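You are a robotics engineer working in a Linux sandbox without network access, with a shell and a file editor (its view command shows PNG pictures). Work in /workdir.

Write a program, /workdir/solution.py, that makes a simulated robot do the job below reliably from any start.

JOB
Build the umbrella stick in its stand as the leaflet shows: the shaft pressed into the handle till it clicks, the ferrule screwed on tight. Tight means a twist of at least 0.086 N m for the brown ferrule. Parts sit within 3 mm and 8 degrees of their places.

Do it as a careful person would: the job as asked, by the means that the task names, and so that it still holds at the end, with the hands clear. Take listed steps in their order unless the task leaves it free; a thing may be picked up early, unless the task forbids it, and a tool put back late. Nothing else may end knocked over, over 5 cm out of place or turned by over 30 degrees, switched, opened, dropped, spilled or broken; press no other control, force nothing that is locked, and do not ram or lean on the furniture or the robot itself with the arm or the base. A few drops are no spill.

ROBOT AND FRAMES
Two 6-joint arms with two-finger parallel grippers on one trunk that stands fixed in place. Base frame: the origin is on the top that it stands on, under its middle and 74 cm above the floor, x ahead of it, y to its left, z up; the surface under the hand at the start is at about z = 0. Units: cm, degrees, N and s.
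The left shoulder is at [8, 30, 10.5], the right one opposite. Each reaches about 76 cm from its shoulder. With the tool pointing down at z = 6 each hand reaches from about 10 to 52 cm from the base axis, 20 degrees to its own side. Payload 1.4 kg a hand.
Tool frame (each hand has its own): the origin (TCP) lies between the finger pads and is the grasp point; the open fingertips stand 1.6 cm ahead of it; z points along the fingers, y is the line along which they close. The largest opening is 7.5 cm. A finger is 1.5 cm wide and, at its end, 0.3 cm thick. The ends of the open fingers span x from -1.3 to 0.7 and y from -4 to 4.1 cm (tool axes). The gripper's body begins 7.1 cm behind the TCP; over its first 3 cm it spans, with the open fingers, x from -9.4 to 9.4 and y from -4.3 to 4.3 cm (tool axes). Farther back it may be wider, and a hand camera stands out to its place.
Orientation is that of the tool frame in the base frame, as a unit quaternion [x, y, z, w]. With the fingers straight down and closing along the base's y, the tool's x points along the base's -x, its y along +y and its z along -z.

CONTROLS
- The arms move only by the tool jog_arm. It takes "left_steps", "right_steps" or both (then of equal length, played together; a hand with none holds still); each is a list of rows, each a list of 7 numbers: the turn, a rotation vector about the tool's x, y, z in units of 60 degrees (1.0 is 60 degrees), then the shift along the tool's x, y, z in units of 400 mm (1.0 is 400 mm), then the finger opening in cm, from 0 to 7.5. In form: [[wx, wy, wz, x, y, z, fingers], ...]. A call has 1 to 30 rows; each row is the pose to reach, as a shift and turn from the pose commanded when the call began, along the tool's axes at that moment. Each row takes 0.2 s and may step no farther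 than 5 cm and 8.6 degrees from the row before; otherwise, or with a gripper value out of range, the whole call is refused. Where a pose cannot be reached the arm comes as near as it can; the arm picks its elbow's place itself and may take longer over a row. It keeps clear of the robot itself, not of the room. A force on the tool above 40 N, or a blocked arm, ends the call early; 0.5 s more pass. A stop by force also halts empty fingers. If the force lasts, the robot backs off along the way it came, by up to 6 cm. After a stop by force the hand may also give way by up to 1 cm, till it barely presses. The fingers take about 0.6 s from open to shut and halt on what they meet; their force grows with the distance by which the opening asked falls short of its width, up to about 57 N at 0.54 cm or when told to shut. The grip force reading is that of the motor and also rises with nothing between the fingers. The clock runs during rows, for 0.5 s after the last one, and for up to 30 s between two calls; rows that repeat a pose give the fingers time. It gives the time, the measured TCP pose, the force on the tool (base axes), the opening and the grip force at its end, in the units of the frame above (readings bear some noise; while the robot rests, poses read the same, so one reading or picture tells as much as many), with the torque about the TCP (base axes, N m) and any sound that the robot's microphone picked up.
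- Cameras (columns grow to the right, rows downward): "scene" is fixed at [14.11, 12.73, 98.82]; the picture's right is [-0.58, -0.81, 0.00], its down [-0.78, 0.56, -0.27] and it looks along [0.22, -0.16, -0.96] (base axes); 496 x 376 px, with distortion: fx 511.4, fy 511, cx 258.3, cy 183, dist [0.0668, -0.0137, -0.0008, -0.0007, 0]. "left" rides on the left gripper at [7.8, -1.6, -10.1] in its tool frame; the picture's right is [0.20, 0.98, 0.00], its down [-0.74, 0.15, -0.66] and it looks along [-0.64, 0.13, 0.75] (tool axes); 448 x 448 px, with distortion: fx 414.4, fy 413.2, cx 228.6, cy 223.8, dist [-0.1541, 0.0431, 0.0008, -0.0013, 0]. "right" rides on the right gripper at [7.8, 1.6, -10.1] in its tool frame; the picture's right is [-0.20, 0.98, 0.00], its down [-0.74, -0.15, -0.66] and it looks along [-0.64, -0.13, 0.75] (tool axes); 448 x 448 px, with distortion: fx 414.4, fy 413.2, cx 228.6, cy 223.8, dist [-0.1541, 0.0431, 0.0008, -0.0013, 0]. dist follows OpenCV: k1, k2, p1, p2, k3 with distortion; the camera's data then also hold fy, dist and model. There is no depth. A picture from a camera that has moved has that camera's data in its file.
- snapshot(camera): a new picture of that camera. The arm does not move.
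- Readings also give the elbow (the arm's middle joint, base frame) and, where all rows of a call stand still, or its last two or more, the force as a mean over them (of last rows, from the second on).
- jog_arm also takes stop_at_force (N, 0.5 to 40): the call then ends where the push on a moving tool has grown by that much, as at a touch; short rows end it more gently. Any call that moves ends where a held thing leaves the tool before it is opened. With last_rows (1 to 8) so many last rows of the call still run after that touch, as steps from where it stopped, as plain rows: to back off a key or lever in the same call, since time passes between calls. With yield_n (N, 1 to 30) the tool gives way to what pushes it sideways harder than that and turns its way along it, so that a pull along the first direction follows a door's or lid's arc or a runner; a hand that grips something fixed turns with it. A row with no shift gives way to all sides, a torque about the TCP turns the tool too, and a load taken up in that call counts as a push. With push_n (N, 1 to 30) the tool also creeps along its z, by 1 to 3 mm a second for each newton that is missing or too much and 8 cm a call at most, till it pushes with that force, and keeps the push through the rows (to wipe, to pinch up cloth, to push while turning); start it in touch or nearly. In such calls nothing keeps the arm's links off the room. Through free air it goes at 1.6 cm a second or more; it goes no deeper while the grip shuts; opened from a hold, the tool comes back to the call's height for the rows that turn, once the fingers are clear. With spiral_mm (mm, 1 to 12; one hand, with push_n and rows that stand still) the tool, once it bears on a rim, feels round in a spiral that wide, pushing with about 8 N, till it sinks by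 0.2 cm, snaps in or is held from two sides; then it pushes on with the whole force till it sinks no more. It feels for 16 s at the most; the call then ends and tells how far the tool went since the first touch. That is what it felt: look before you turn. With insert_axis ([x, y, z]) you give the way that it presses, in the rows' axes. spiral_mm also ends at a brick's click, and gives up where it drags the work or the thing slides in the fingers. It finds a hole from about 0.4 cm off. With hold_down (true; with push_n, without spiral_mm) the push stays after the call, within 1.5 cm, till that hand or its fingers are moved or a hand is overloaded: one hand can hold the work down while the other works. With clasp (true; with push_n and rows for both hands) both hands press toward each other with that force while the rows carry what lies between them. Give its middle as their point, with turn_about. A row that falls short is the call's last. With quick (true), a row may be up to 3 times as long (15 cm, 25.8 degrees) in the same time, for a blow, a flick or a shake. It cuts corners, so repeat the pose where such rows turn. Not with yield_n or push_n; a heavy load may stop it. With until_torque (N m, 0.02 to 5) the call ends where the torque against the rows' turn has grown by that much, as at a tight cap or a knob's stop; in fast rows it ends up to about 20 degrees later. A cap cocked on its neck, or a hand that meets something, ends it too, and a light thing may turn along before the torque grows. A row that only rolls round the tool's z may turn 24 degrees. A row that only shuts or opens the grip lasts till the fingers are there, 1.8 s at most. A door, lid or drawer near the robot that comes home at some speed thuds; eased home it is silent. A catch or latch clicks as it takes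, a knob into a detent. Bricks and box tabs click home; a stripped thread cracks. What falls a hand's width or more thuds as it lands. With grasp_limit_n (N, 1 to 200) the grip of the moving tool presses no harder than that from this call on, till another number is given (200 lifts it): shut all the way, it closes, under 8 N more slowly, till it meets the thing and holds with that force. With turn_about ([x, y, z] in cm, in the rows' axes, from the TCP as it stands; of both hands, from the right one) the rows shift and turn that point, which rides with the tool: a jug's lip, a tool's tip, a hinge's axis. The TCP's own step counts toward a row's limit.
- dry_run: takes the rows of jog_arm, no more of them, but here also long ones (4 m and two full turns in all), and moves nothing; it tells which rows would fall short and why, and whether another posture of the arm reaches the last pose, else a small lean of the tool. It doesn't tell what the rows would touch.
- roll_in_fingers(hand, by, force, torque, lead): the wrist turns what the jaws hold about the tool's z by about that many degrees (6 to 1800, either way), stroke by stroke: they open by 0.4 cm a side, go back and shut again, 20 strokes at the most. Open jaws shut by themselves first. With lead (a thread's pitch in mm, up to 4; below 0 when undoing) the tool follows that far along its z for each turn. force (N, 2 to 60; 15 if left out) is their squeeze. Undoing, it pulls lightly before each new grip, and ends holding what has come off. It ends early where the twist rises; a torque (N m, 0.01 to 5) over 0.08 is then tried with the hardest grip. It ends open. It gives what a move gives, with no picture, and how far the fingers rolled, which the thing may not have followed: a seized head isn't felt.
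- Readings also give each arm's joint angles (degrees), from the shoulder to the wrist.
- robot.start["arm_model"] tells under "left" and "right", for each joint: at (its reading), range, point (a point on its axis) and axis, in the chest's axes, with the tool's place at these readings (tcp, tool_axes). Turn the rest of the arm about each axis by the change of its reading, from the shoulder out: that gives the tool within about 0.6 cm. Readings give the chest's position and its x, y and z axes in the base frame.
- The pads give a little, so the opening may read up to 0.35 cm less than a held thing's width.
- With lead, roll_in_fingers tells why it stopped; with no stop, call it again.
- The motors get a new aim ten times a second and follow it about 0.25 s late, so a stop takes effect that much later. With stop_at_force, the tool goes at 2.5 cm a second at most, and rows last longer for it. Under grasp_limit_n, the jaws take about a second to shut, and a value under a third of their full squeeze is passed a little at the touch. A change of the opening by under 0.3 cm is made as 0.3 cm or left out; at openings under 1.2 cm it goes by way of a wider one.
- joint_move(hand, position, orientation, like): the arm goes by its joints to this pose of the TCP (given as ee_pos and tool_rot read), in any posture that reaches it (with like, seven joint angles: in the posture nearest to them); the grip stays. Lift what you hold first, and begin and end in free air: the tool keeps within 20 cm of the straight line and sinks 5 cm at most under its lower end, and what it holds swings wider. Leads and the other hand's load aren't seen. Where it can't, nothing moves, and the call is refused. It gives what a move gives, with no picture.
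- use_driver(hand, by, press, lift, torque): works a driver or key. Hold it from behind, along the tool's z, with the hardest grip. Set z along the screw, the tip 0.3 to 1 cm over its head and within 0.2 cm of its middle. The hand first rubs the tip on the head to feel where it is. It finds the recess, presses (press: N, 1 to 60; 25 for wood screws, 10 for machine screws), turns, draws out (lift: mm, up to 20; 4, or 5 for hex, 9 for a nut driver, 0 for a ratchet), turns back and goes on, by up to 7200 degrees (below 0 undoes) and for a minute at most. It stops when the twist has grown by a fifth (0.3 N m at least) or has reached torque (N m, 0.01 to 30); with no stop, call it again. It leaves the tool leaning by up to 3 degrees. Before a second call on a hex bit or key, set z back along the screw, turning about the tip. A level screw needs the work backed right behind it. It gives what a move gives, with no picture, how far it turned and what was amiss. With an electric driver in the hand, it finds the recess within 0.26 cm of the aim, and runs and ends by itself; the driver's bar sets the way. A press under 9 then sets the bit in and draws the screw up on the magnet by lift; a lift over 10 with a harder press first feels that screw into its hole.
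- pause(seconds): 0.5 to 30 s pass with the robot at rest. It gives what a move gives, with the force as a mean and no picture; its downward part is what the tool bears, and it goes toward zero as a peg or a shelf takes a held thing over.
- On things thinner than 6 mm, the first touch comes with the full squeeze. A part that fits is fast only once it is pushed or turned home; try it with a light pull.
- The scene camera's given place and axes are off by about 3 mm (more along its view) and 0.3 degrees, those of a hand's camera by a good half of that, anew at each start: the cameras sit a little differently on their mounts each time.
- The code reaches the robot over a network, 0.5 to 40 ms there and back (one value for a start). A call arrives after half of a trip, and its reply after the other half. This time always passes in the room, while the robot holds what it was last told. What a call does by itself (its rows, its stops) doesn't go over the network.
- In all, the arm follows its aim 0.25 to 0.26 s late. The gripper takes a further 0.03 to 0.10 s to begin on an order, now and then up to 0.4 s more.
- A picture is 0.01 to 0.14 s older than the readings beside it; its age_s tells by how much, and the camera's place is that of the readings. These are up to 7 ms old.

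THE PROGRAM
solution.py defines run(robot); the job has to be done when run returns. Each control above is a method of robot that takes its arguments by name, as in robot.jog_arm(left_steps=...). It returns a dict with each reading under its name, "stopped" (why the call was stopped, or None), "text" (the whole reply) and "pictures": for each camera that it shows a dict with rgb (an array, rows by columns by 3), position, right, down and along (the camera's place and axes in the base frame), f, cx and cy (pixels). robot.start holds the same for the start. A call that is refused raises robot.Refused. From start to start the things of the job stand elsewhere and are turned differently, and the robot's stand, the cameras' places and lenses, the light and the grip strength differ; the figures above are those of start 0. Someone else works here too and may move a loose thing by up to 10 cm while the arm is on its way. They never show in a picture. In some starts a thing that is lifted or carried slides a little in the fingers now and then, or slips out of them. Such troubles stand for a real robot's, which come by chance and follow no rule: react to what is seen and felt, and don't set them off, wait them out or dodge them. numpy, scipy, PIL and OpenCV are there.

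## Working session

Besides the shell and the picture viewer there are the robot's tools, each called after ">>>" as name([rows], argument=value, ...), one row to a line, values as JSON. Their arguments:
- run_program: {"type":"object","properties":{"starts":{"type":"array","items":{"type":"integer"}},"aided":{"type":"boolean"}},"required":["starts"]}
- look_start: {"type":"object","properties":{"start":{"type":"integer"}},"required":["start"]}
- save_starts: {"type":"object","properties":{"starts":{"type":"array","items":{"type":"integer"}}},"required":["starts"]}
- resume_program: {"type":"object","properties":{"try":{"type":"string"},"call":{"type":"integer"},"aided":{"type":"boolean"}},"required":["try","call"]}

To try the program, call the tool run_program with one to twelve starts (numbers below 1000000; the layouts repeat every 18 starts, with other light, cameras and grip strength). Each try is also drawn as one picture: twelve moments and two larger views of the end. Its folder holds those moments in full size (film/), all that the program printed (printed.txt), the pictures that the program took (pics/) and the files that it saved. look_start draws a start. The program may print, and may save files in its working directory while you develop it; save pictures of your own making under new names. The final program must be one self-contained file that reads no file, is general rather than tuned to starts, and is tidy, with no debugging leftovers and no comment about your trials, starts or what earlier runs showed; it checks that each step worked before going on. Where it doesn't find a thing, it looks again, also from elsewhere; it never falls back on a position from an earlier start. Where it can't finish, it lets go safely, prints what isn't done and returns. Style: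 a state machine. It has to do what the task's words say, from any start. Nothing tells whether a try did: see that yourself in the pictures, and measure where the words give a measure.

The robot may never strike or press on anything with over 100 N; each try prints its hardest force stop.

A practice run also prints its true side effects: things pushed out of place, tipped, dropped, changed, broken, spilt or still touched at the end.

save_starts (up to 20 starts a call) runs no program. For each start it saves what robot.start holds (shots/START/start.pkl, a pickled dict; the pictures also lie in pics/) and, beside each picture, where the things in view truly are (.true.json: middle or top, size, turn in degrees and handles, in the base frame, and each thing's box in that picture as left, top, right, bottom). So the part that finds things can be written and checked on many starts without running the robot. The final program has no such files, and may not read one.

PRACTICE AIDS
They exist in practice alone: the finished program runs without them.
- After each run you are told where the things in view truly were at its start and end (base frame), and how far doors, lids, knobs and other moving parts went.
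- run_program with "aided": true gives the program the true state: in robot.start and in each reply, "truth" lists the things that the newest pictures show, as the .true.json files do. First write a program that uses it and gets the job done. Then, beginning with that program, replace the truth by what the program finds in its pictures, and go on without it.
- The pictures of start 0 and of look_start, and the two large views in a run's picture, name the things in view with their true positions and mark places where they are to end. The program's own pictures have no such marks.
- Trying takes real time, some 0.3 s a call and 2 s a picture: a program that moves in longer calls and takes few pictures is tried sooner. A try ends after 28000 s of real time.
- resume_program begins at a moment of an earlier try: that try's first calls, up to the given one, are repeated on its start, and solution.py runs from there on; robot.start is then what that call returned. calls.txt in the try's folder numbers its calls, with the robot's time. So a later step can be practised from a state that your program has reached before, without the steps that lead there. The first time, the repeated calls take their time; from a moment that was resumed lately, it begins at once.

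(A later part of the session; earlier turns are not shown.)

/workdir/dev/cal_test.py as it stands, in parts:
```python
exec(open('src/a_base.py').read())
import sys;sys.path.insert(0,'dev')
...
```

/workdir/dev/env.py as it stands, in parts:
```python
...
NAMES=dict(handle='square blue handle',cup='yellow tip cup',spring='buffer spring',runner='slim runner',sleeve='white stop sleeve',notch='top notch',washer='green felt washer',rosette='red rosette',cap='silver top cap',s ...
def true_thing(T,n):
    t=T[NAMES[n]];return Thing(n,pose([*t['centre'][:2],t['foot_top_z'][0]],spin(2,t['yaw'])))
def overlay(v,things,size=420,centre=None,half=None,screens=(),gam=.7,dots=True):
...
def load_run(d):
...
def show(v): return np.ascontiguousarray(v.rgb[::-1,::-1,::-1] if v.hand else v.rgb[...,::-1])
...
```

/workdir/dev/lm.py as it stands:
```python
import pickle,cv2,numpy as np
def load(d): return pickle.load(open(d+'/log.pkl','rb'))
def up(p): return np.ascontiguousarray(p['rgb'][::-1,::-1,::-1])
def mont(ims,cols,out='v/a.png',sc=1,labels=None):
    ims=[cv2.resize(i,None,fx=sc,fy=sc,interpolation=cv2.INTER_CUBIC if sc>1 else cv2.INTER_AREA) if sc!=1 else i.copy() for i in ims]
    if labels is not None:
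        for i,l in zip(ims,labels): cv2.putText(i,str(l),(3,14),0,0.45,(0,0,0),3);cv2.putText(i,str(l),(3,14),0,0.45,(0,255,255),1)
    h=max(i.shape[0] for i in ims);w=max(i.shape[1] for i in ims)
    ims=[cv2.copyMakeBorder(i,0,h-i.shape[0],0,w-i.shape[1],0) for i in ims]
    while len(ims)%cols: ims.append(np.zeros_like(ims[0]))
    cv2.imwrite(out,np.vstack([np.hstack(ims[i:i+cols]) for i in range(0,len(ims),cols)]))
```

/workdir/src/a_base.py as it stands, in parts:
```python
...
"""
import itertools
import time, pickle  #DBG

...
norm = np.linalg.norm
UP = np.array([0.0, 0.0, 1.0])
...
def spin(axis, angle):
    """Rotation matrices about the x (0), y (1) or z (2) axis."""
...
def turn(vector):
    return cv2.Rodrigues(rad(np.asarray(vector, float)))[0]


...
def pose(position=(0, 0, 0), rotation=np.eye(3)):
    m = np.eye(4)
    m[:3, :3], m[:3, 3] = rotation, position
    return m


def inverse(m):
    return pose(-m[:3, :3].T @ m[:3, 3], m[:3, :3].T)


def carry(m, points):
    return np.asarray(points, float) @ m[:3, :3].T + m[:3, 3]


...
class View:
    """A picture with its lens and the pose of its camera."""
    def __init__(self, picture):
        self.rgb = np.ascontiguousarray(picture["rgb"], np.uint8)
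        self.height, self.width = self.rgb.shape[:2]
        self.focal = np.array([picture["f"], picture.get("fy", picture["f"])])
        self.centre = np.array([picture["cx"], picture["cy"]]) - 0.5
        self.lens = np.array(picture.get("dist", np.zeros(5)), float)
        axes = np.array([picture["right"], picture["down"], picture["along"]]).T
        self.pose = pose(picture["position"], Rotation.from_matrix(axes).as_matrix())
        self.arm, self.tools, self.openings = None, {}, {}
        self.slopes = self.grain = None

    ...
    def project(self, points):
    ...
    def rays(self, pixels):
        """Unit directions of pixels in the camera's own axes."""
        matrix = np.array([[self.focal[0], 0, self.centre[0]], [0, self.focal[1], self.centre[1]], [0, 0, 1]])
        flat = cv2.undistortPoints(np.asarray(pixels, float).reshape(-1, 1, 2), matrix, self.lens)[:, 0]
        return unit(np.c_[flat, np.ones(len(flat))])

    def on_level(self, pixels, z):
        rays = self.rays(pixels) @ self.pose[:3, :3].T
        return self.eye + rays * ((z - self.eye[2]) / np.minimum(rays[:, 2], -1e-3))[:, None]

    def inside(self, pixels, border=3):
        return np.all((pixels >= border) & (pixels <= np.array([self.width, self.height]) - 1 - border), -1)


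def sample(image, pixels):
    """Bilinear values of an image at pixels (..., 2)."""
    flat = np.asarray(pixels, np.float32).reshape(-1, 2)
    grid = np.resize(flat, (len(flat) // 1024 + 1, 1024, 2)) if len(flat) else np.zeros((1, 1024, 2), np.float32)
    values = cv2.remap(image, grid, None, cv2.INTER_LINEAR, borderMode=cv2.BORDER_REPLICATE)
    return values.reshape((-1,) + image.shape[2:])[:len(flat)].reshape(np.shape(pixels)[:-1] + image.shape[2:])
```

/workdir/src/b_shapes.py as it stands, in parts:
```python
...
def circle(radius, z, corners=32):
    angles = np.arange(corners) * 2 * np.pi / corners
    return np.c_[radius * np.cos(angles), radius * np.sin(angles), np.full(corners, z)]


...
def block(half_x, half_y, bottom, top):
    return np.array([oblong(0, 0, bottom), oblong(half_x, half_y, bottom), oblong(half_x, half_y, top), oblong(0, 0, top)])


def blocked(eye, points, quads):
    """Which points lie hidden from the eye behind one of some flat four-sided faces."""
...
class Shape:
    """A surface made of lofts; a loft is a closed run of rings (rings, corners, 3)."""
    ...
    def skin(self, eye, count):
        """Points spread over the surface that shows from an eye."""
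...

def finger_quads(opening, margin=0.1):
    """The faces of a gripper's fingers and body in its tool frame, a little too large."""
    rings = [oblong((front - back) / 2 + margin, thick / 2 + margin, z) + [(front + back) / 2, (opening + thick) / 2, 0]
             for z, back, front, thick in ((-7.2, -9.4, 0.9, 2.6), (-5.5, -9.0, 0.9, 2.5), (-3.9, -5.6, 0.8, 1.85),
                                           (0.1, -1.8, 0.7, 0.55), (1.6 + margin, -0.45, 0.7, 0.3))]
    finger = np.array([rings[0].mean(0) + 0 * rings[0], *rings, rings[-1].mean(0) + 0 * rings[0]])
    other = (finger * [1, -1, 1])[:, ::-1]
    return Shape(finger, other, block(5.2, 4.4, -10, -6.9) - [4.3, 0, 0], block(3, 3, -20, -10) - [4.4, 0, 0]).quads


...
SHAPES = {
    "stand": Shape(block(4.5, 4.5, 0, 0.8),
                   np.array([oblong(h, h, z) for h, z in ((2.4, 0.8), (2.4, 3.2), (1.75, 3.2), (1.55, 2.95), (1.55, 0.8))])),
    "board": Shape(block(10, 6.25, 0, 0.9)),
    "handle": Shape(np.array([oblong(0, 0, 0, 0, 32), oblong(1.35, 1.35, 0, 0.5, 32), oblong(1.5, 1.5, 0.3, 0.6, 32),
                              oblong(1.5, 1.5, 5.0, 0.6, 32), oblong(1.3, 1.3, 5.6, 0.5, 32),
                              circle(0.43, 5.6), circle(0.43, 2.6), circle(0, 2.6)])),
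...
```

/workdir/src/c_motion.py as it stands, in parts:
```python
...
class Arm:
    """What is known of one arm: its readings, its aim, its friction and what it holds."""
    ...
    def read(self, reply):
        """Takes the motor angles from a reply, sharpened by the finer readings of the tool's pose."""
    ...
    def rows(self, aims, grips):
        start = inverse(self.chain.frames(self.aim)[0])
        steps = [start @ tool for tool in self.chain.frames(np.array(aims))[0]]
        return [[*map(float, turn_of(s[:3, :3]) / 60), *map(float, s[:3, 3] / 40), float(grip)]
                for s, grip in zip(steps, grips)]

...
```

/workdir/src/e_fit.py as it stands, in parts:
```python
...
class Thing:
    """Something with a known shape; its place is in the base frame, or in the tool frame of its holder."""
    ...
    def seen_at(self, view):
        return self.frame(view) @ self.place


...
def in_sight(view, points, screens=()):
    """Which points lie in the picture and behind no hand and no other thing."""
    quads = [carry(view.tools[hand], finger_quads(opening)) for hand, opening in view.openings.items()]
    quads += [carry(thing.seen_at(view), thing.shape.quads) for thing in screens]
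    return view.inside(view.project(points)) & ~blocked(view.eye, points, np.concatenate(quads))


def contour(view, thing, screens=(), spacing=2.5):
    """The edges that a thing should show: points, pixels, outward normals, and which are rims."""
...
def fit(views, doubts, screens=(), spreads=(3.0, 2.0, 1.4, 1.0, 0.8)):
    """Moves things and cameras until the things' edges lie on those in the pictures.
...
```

View /workdir/v/a.png

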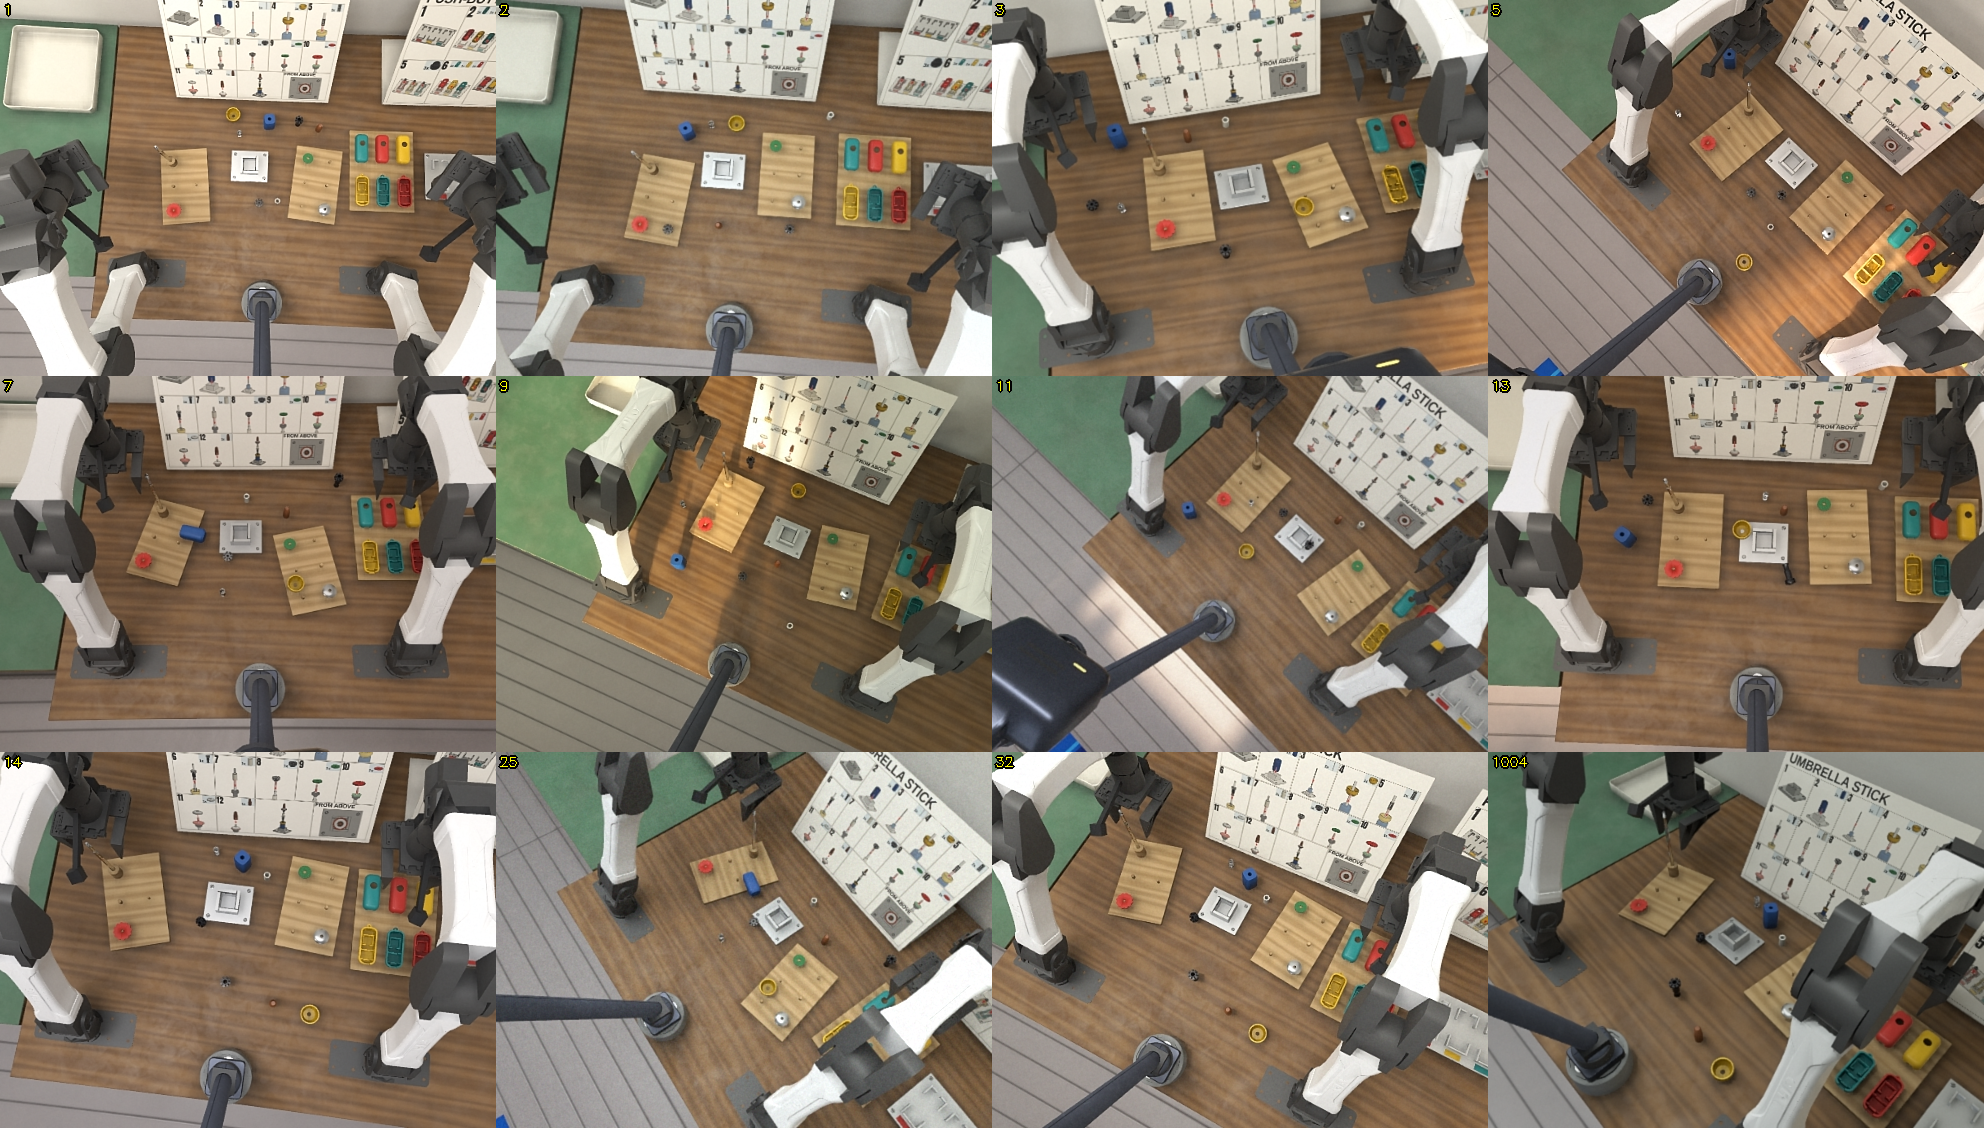

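```bash
cd /workdir; cat >> dev/env.py <<'E'
def load_shot(n):
    s=pickle.load(open(f'/workdir/shots/{n}/start.pkl','rb'));T={t['name']:t for t in json.load(open(f'/workdir/shots/{n}/pics/000_scene.true.json'))['things']}
    v=View(s['pictures']['scene']);v.hand=None;arms=[Arm(h,s) for h in('left','right')];v.tools={a.hand:a.tool for a in arms};v.openings={a.hand:7.5 for a in arms}
    return s,v,T
SHOTS=sorted(int(d) for d in os.listdir('/workdir/shots'))
E
cat > /tmp/a.py <<'E'
import sys;sys.path.insert(0,'/workdir/dev')
from env import *
R={};rows=[]
for n in SHOTS:
    s,v,T=load_shot(n)
    # scene offset from handle/cup/rosette
    ts=[true_thing(T,k) for k in('cup','rosette','washer','cap') if NAMES[k] in T]
    fit([v],{**{t:1e-3 for t in ts},v:[.3,.3,.5,.3,.3,.3]},spreads=(3,2,1.4,1))
    g=np.stack(np.meshgrid(np.arange(8,52),np.arange(-22,25),[0]),-1).reshape(-1,3);tab=np.median(sample(v.rgb,v.project(g)),0)
    R.setdefault('table',[]).append(tab);row=[]
    for k in NAMES:
        if NAMES[k] in T and k!='shaft':
            t=true_thing(T,k);P=carry(t.place,t.shape.skin(carry(inverse(t.place),v.eye),80));px=v.project(P);c=px.mean(0)
            if T[NAMES[k]]['tilt']<5: R.setdefault(k,[]).append(np.median(sample(v.rgb,c+(px-c)*.8),0)/tab*[135,98,68])
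            row.append(overlay(v,[t],66,half=3.2/norm(v.eye-P[0])*v.focal[0],gam=1,dots=False))
        elif k!='shaft': row.append(np.zeros((66,66,3),np.uint8))
    rows.append(np.vstack(row))
cv2.imwrite('v/a.png',np.hstack(rows))
def f(c): l=np.log(np.array(c)+8.);return np.c_[l[:,0]-l[:,1],l[:,1]-l[:,2],l.mean(1)]
for k,c in R.items(): print(k,np.median(c,0).round(),np.median(f(c),0),np.percentile(f(c),[8,92],axis=0).T.ravel())
print('hand')
for d in ('009_start1','009_start2'):
    s,V,T=load_run(d);M=inverse(pose([.05,-.15,-.15 if d[-1]=='1' else -.5],turn([.3,-1.15,1.1])))
    for k in NAMES:
        if k=='shaft': continue
        o=[]
        for v in V[17:]:
            t=true_thing(T,k);t.place=M@t.place;P=carry(t.place,t.shape.skin(carry(inverse(t.place),v.eye),80))
            if in_sight(v,P).mean()>.95 and norm(v.eye-P[0])<30:
                px=v.project(P);c=px.mean(0);o.append(np.median(sample(v.rgb,c+(px-c)*.7),0))
        if o: print(k,len(o),np.median(o,0).round(),np.median(f(o),0),np.percentile(f(o),[8,92],axis=0).T.ravel())
    o=[np.median(v.rgb[:120].reshape(-1,3),0) for v in V[1:]];print('table',np.median(f(o),0),np.percentile(f(o),[8,92],axis=0).T.ravel())
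E
python3 /tmp/a.py
```

```text
table [132. 104.  76.] [0.23 0.27 4.71] [0.19 0.26 0.23 0.32 4.53 4.84]
handle [40. 57. 91.] [-0.31 -0.4   4.21] [-0.38 -0.23 -0.44 -0.35  4.07  4.4 ]
cup [156. 115.  39.] [0.29 0.97 4.6 ] [0.27 0.32 0.68 1.26 4.39 4.76]
spring [130. 110.  95.] [0.14 0.14 4.78] [0.11 0.16 0.11 0.19 4.66 4.94]
runner [53. 45. 38.] [0.15 0.13 3.97] [0.09 0.18 0.07 0.16 3.76 4.35]
sleeve [153. 134. 112.] [0.12 0.15 4.94] [0.11 0.15 0.13 0.18 4.86 5.08]
notch [63. 54. 46.] [0.13 0.1  4.13] [0.11 0.15 0.07 0.14 3.93 4.52]
washer [ 80. 115.  68.] [-0.34  0.49  4.54] [-0.37 -0.31  0.47  0.51  4.48  4.58]
rosette [191.  65.  50.] [1.01 0.23 4.55] [0.98 1.05 0.21 0.24 4.45 4.6 ]
cap [171. 156. 140.] [0.09 0.1  5.09] [0.07 0.1  0.09 0.12 5.03 5.14]
ferrule [95. 55. 32.] [0.5  0.48 4.15] [0.47 0.54 0.41 0.52 4.06 4.47]
hand
handle 5 [33. 50. 78.] [-0.36 -0.42  4.08] [-0.44 -0.34 -0.45 -0.38  3.91  4.16]
cup 4 [88. 67. 12.] [0.26 1.34 3.96] [0.24 0.26 1.29 1.46 3.82 4.13]
spring 11 [122. 108.  96.] [0.07 0.1  4.74] [0.05 0.12 0.08 0.14 4.61 4.84]
runner 5 [29. 22. 18.] [0.2  0.15 3.42] [0.14 0.21 0.13 0.21 3.3  3.48]
sleeve 4 [95. 85. 70.] [0.11 0.18 4.51] [0.1  0.12 0.16 0.19 4.46 4.54]
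notch 4 [64. 53. 42.] [0.18 0.21 4.09] [0.07 0.27 0.05 0.37 3.71 4.58]
washer 3 [66. 92. 61.] [-0.23  0.29  4.35] [-0.38 -0.22  0.29  0.42  4.32  4.78]
rosette 1 [151.  49.  40.] [1.03 0.16 4.33] [1.03 1.03 0.16 0.16 4.33 4.33]
cap 1 [157. 152. 140.] [0.03 0.08 5.06] [0.03 0.03 0.08 0.08 5.06 5.06]
ferrule 4 [84. 49. 26.] [0.48 0.52 4.03] [0.45 0.5  0.48 0.56 3.84 4.14]
table [0.22 0.3  4.64] [0.03 0.26 0.08 0.36 4.41 5.41]
handle 3 [34. 55. 90.] [-0.41 -0.44  4.16] [-0.43 -0.35 -0.47 -0.4   3.93  4.27]
cup 4 [78. 52.  8.] [0.32 1.33 3.77] [0.29 0.35 1.28 1.46 3.53 4.22]
spring 2 [102.  88.  76.] [0.14 0.14 4.56] [0.1  0.18 0.14 0.14 4.49 4.64]
runner 2 [16. 11.  8.] [0.25 0.2  2.96] [0.25 0.26 0.19 0.22 2.92 3.  ]
sleeve 2 [86. 76. 65.] [0.11 0.14 4.4 ] [0.11 0.12 0.14 0.15 4.21 4.59]
notch 2 [48. 46. 44.] [0.04 0.04 3.99] [0.02 0.05 0.02 0.06 3.94 4.05]
washer 3 [59. 73. 53.] [-0.22  0.3   4.24] [-0.39 -0.19  0.29  0.42  4.12  4.47]
rosette 2 [174.  56.  46.] [1.05 0.16 4.45] [1.03 1.07 0.16 0.16 4.38 4.51]
cap 1 [116. 108. 101.] [0.07 0.06 4.76] [0.07 0.07 0.06 0.06 4.76 4.76]
ferrule 1 [44. 22. 11.] [0.54 0.46 3.43] [0.54 0.54 0.46 0.46 3.43 3.43]
table [0.26 0.31 4.51] [0.06 0.3  0.08 0.37 4.14 5.2 ]
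```

View /workdir/v/a.png

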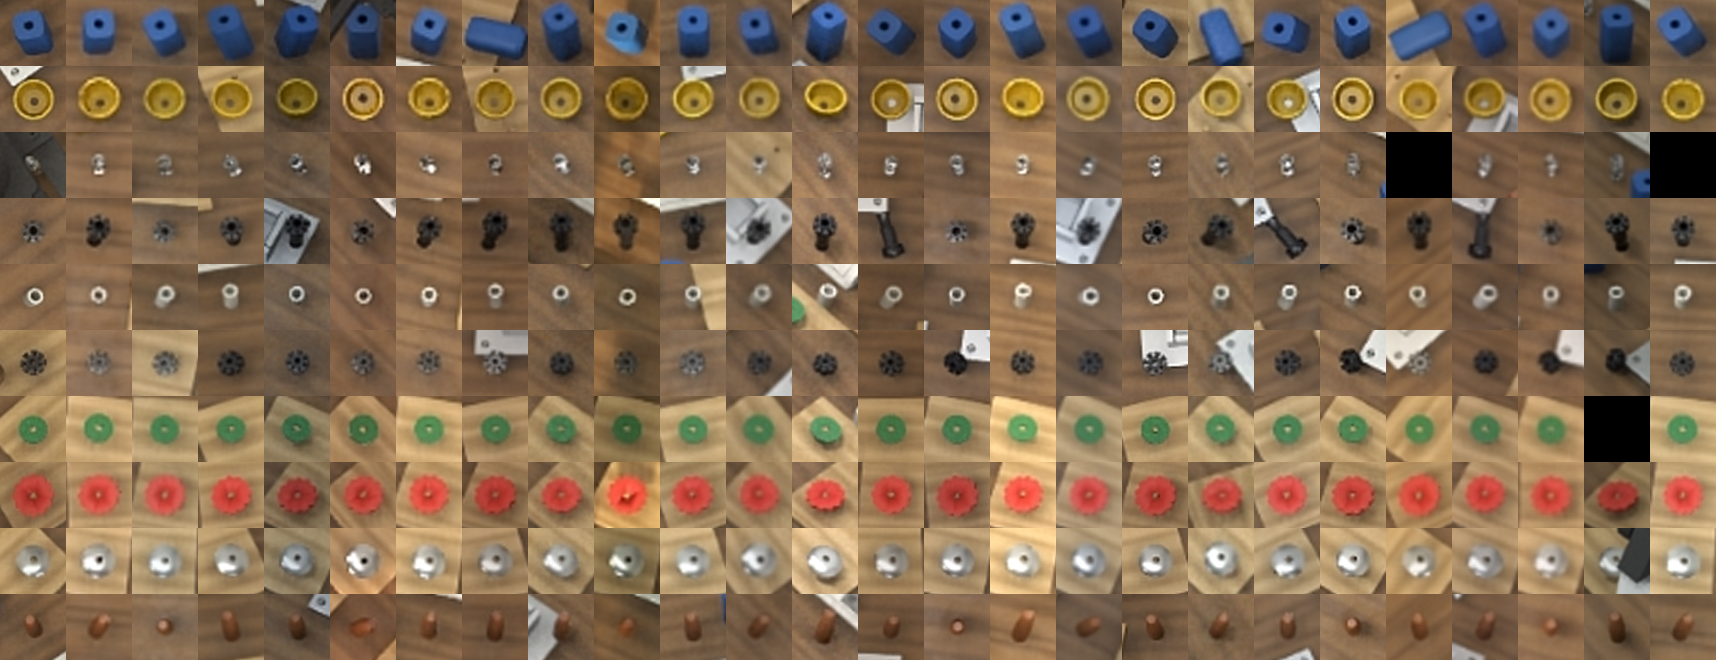

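```bash
cd /workdir; python3 - <<'E'
s=open('src/b_shapes.py').read()
s=s.replace("def finger_quads(opening, margin=0.1):","@functools.lru_cache(None)\ndef finger_quads(opening, margin=0.1):")
s=s.replace('''    "board": Shape(block(10, 6.25, 0, 0.9)),
''','''    "board": Shape(block(10, 6.25, 0, 0.9)),
    "shell board": Shape(block(11, 8.5, 0, 0.9)),
''').replace("block(4.5, 4.5, 0, 0.8)","block(4.0, 4.6, 0, 0.8)")
open('src/b_shapes.py','w').write(s)
s=open('src/a_base.py').read()
s=s.replace("import itertools\n","import functools\nimport itertools\n").replace("self.slopes = self.grain = None","self.slopes = self.grain = self.shades = None\n        self.tint = np.zeros(3)")
open('src/a_base.py','w').write(s)
s=open('src/e_fit.py').read()
s=s.replace("finger_quads(opening))","finger_quads(round(opening, 1)))")
open('src/e_fit.py','w').write(s)
E
cat > src/f_find.py <<'E'


# -------------------------------------------------------------------------------- finding things

# A shade is (log red/green, log green/blue, log brightness); a colour is its lowest and highest shade.
TABLE = np.array([0.29, 0.33, 4.62])
GREY, BLACK = ((-0.08, -0.06, 4.3), (0.15, 0.19, 6.0)), ((-0.1, -0.1, 2.0), (0.18, 0.19, 4.35))
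PINE = (0.1, 0.36, 4.5), (0.25, 0.62, 6.0)
COLOURS = {"stand": ((-0.08, -0.06, 4.5), (0.12, 0.14, 6.0)), "board": PINE, "shell board": PINE,
           "handle": ((-0.8, -0.8, 3.0), (-0.15, -0.18, 5.4)), "cup": ((0.12, 0.75, 3.3), (0.42, 2.5, 5.4)),
           "spring": GREY, "runner": BLACK, "sleeve": GREY, "notch": BLACK, "cap": GREY,
           "washer": ((-0.8, 0.15, 3.2), (-0.12, 0.7, 5.2)), "rosette": ((0.7, -0.1, 3.3), (1.6, 0.4, 5.3)),
           "ferrule": ((0.45, 0.38, 3.0), (0.75, 0.85, 4.7)), "shaft": None}
WORK_AREA = np.array([[4.0, -38.0], [60.0, 42.0]])


def shades(view):
    if view.shades is None:
        logs = np.log(cv2.GaussianBlur(view.rgb.astype(np.float32), (0, 0), 1.0 if view.arm else 0.4) + 8)
        view.shades = np.dstack([logs[..., 0] - logs[..., 1], logs[..., 1] - logs[..., 2], logs.mean(2)])
    return view.shades - view.tint.astype(np.float32)


def table_tint(views):
    """A camera's colour cast, from the wood of the table."""
    grid = np.mgrid[8:48, -22:25, 0:1].reshape(3, -1).T
    wood = np.vstack([sample(shades(view) + view.tint, view.project(grid[in_sight(view, grid)])) for view in views])
    wood = wood[wood[:, 0] > np.percentile(wood[:, 0], 40)]
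    return np.clip(np.median(wood, 0) - TABLE, [-0.12, -0.12, -0.3], [0.12, 0.12, 0.3])


def likeness(view, name):
    """How well each pixel has a thing's colour, from 0 to 1."""
    if COLOURS[name] is None:
        return np.ones(view.rgb.shape[:2], np.float32)
    image, (low, high) = shades(view), np.float32(COLOURS[name])
    beyond = np.maximum(np.maximum(low - image, image - high), 0) / np.float32([0.06, 0.07, 0.25])
    return 1 / (1 + np.sum(beyond ** 2, 2)) ** 2


def match(view, thing, reach, screens=(), layers=None):
    """Looks for a thing's outline and colour within `reach` cm. Returns the score and the pixel of its middle."""
    layers = np.dstack([shades(view), likeness(view, thing.name)]) if layers is None else layers
    place = thing.seen_at(view)
    middle = carry(place, thing.shape.middle)
    scale = view.focal[0] / norm(middle - view.eye)
    points, pixels, normals, rim = contour(view, thing, screens, max(thing.shape.radius * scale / 7, 1.0))
    skin = carry(place, thing.shape.skin(carry(inverse(place), view.eye), 30))
    beyond = view.eye + 3 * (view.eye - view.eye) + 0  #DBG
    skin = view.project(skin[in_sight(view, skin, screens)])
    gap = 2.2 if view.arm else 1.3
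    outer = rim & ~blocked(carry(inverse(place), view.eye), carry(inverse(place) @ view.pose, 300 * view.rays(
        pixels + gap * normals)), thing.shape.quads) if len(pixels) else rim
    if outer.sum() < 8 or len(skin) < 4:
        return 0.0, view.project(middle)
    pixels, normals = pixels[outer], normals[outer]
    best, step = np.zeros(2), np.clip(reach * scale / 10, 1.0, 2.5)
    for span, step in ((reach * scale, step), (step, step / 3)):
        line = np.arange(-int(span / step), int(span / step) + 1) * step
        shifts = best + np.stack(np.meshgrid(line, line), -1).reshape(-1, 1, 2)
        inner, out = sample(layers, shifts + pixels - gap * normals), sample(layers, shifts + pixels + gap * normals)
        contrast = np.sum(((inner - out)[..., :3] / (0.1, 0.12, 0.3)) ** 2, -1)
        edges = contrast / (contrast + 1) * (0.25 + 0.75 * inner[..., 3])
        if COLOURS[thing.name] is not None:
            edges *= 1 - 0.4 * out[..., 3]
        scores = edges.mean(1) * np.sqrt(sample(layers, shifts + skin)[..., 3].mean(1))
        best = shifts[scores.argmax(), 0]
    return scores.max() * (1 - np.exp(-outer.sum() / 8)), view.project(middle) + best


def postures(name, upright=False):
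    """Turns in which a thing may be met, each with how likely it is."""
    yaws = {"stand": range(0, 180, 10), "board": range(0, 180, 8), "shell board": range(0, 180, 8),
            "handle": range(0, 90, 22)}.get(name, [0])
    turns = [(spin(2, yaw), 1.0) for yaw in yaws]
    if not upright:
        tall = SHAPES[name].height > 1.5 * SHAPES[name].radius
        turns += [(spin(2, yaw) @ spin(1, 90 if tall else 45), 0.9) for yaw in range(0, 360, 20 if tall else 45)]
    return turns


def resting(name, view, pixel, rotation, level=0.3):
    """A thing with its middle at a pixel and its lowest point at a level."""
    shape = SHAPES[name]
    rise = -((shape.points - shape.middle) @ rotation[2]).min()
    return Thing(name, pose(view.on_level([pixel], level + rise)[0] - rotation @ shape.middle, rotation))


def hunt(view, name, upright=False, level=0.3, count=8):
    """The places in a picture that look most like a thing, best first, with their scores."""
    layers, shape = np.dstack([shades(view), likeness(view, name)]), SHAPES[name]
    grid = np.mgrid[WORK_AREA[0, 0]:WORK_AREA[1, 0]:0.25, WORK_AREA[0, 1]:WORK_AREA[1, 1]:0.25, 0:1].transpose(1, 2, 3, 0)[:, :, 0]
    pixels = view.project(grid + UP * (level + shape.height / 2))
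    chart = sample(layers[..., 3].copy(), pixels) * view.inside(pixels)
    size = 4 * shape.radius * 0.6
    blobs = cv2.GaussianBlur(chart, (0, 0), size) - (1.3 if size < 8 else 0.8) * cv2.GaussianBlur(chart, (0, 0), 2 * size)
    peaks = np.argwhere((blobs == cv2.dilate(blobs, np.ones((int(size) * 2 + 3,) * 2))) & (blobs > 0.01))
    found = []
    for i, j in sorted(peaks, key=lambda peak: -blobs[tuple(peak)])[:count]:
        options = []
        for rotation, weight in postures(name, upright):
            score, pixel = match(view, resting(name, view, pixels[i, j], rotation, level), 0.6 + 0.35 * shape.radius, (), layers)
            options.append((score * weight, resting(name, view, pixel, rotation, level)))
        found.append(max(options, key=lambda option: option[0]))
    return sorted(found, key=lambda option: -option[0])
E
cat > /tmp/a.py <<'E'
import sys;sys.path.insert(0,'/workdir/dev')
from env import *
ims=[]
for n in SHOTS:
    s,v,T=load_shot(n);v.tint=table_tint([v]);t0=time.time();o=[];im=show(v).copy()
    for k in('stand','board','shell board'):
        F=hunt(v,k,True,0,5)
        for sc,t in F[:2 if k=='board' else 1]:
            fit([v],{t:[1,1,1e-3,1e-3,1e-3,5]})
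            for p in contour(v,t)[1]: cv2.circle(im,tuple((p*16).astype(int)),8,(0,0,255),-1,cv2.LINE_AA,4)
        o.append(k+' '+' '.join(f'{f[0]:.2f}' for f in F[:3]))
    print(n,v.tint,*o,round(time.time()-t0,1),sep=' | ');ims.append(im)
mont(ims,6,'v/a.png',.66)
E
python3 /tmp/a.py
```

```text
0 | [-0.04 -0.02  0.02] | stand 0.65 0.41 0.41 | board 0.49 0.44 | shell board 0.28 0.24 | 1.1
1 | [-0.05 -0.04  0.13] | stand 0.67 0.49 0.46 | board 0.45 0.42 | shell board 0.25 0.22 | 1.0
2 | [-0.08 -0.07  0.1 ] | stand 0.63 0.45 0.43 | board 0.49 0.41 | shell board 0.22 0.19 | 1.1
3 | [-0.06 -0.03 -0.01] | stand 0.63 0.41 0.40 | board 0.49 0.46 | shell board 0.21 0.21 | 1.1
4 | [-0.1  -0.1  -0.12] | stand 0.70 0.42 0.42 | board 0.51 0.46 | shell board 0.34 0.24 | 1.0
5 | [-0.01 -0.02  0.01] | stand 0.69 0.46 0.36 | board 0.52 0.49 | shell board 0.26 0.25 | 1.1
6 | [-0.04 -0.02  0.15] | stand 0.69 0.53 0.47 | board 0.56 0.38 0.08 | shell board 0.29 0.25 | 0.9
7 | [-0.03 -0.04 -0.07] | stand 0.68 0.44 0.42 | board 0.31 0.30 | shell board 0.23 0.18 | 1.1
8 | [-0.06 -0.05  0.03] | stand 0.68 0.43 0.39 | board 0.52 0.52 | shell board 0.27 0.26 | 1.1
9 | [-0.04  0.07 -0.09] | stand 0.67 0.49 0.47 | board 0.56 0.26 | shell board 0.24 0.15 | 1.0
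10 | [-0.07 -0.05  0.08] | stand 0.72 0.46 0.41 | board 0.44 0.40 | shell board 0.23 0.21 | 1.0
11 | [-0.06 -0.07 -0.01] | stand 0.67 0.46 0.38 | board 0.43 0.41 | shell board 0.26 0.21 | 1.0
12 | [-0.06 -0.07  0.25] | stand 0.79 0.41 0.40 | board 0.42 0.36 0.25 | shell board 0.24 0.22 | 1.0
13 | [-0.03 -0.02 -0.06] | stand 0.61 0.43 0.42 | board 0.51 0.38 | shell board 0.23 0.21 | 1.3
14 | [-0.06 -0.08  0.04] | stand 0.66 0.43 0.42 | board 0.58 0.51 | shell board 0.30 0.27 | 1.1
15 | [-0.05  0.    0.25] | stand 0.73 0.40 0.38 | board 0.38 0.38 | shell board 0.21 0.19 | 1.1
16 | [-0.1  -0.12  0.02] | stand 0.67 0.47 0.39 | board 0.48 0.48 | shell board 0.22 0.21 | 1.1
17 | [-0.05 -0.05  0.01] | stand 0.67 0.48 0.43 | board 0.47 0.33 | shell board 0.22 0.17 | 1.1
25 | [-0.08 -0.07  0.1 ] | stand 0.75 0.41 0.38 | board 0.34 0.30 | shell board 0.21 0.20 | 1.3
31 | [-0.08 -0.09  0.09] | stand 0.61 0.43 0.38 | board 0.53 0.40 | shell board 0.23 0.23 | 1.1
32 | [-0.06 -0.05  0.11] | stand 0.73 0.39 0.33 | board 0.53 0.52 | shell board 0.29 0.29 | 0.9
43 | [-0.02  0.02  0.07] | stand 0.61 0.42 0.38 | board 0.32 0.31 | shell board 0.22 0.17 | 1.0
49 | [-0.04 -0.07 -0.  ] | stand 0.63 0.38 0.34 | board 0.49 0.39 | shell board 0.24 0.21 | 1.1
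50 | [-0.03 -0.03  0.06] | stand 0.65 0.51 0.41 | board 0.49 0.48 | shell board 0.31 0.21 | 0.9
1004 | [-0.09 -0.05 -0.11] | stand 0.84 0.37 0.30 | board 0.48 0.19 0.11 | shell board 0.28 0.13 0.10 | 1.1
2013 | [-0.08 -0.06  0.12] | stand 0.67 0.47 0.40 | board 0.46 0.44 | shell board 0.22 0.22 | 1.0
```

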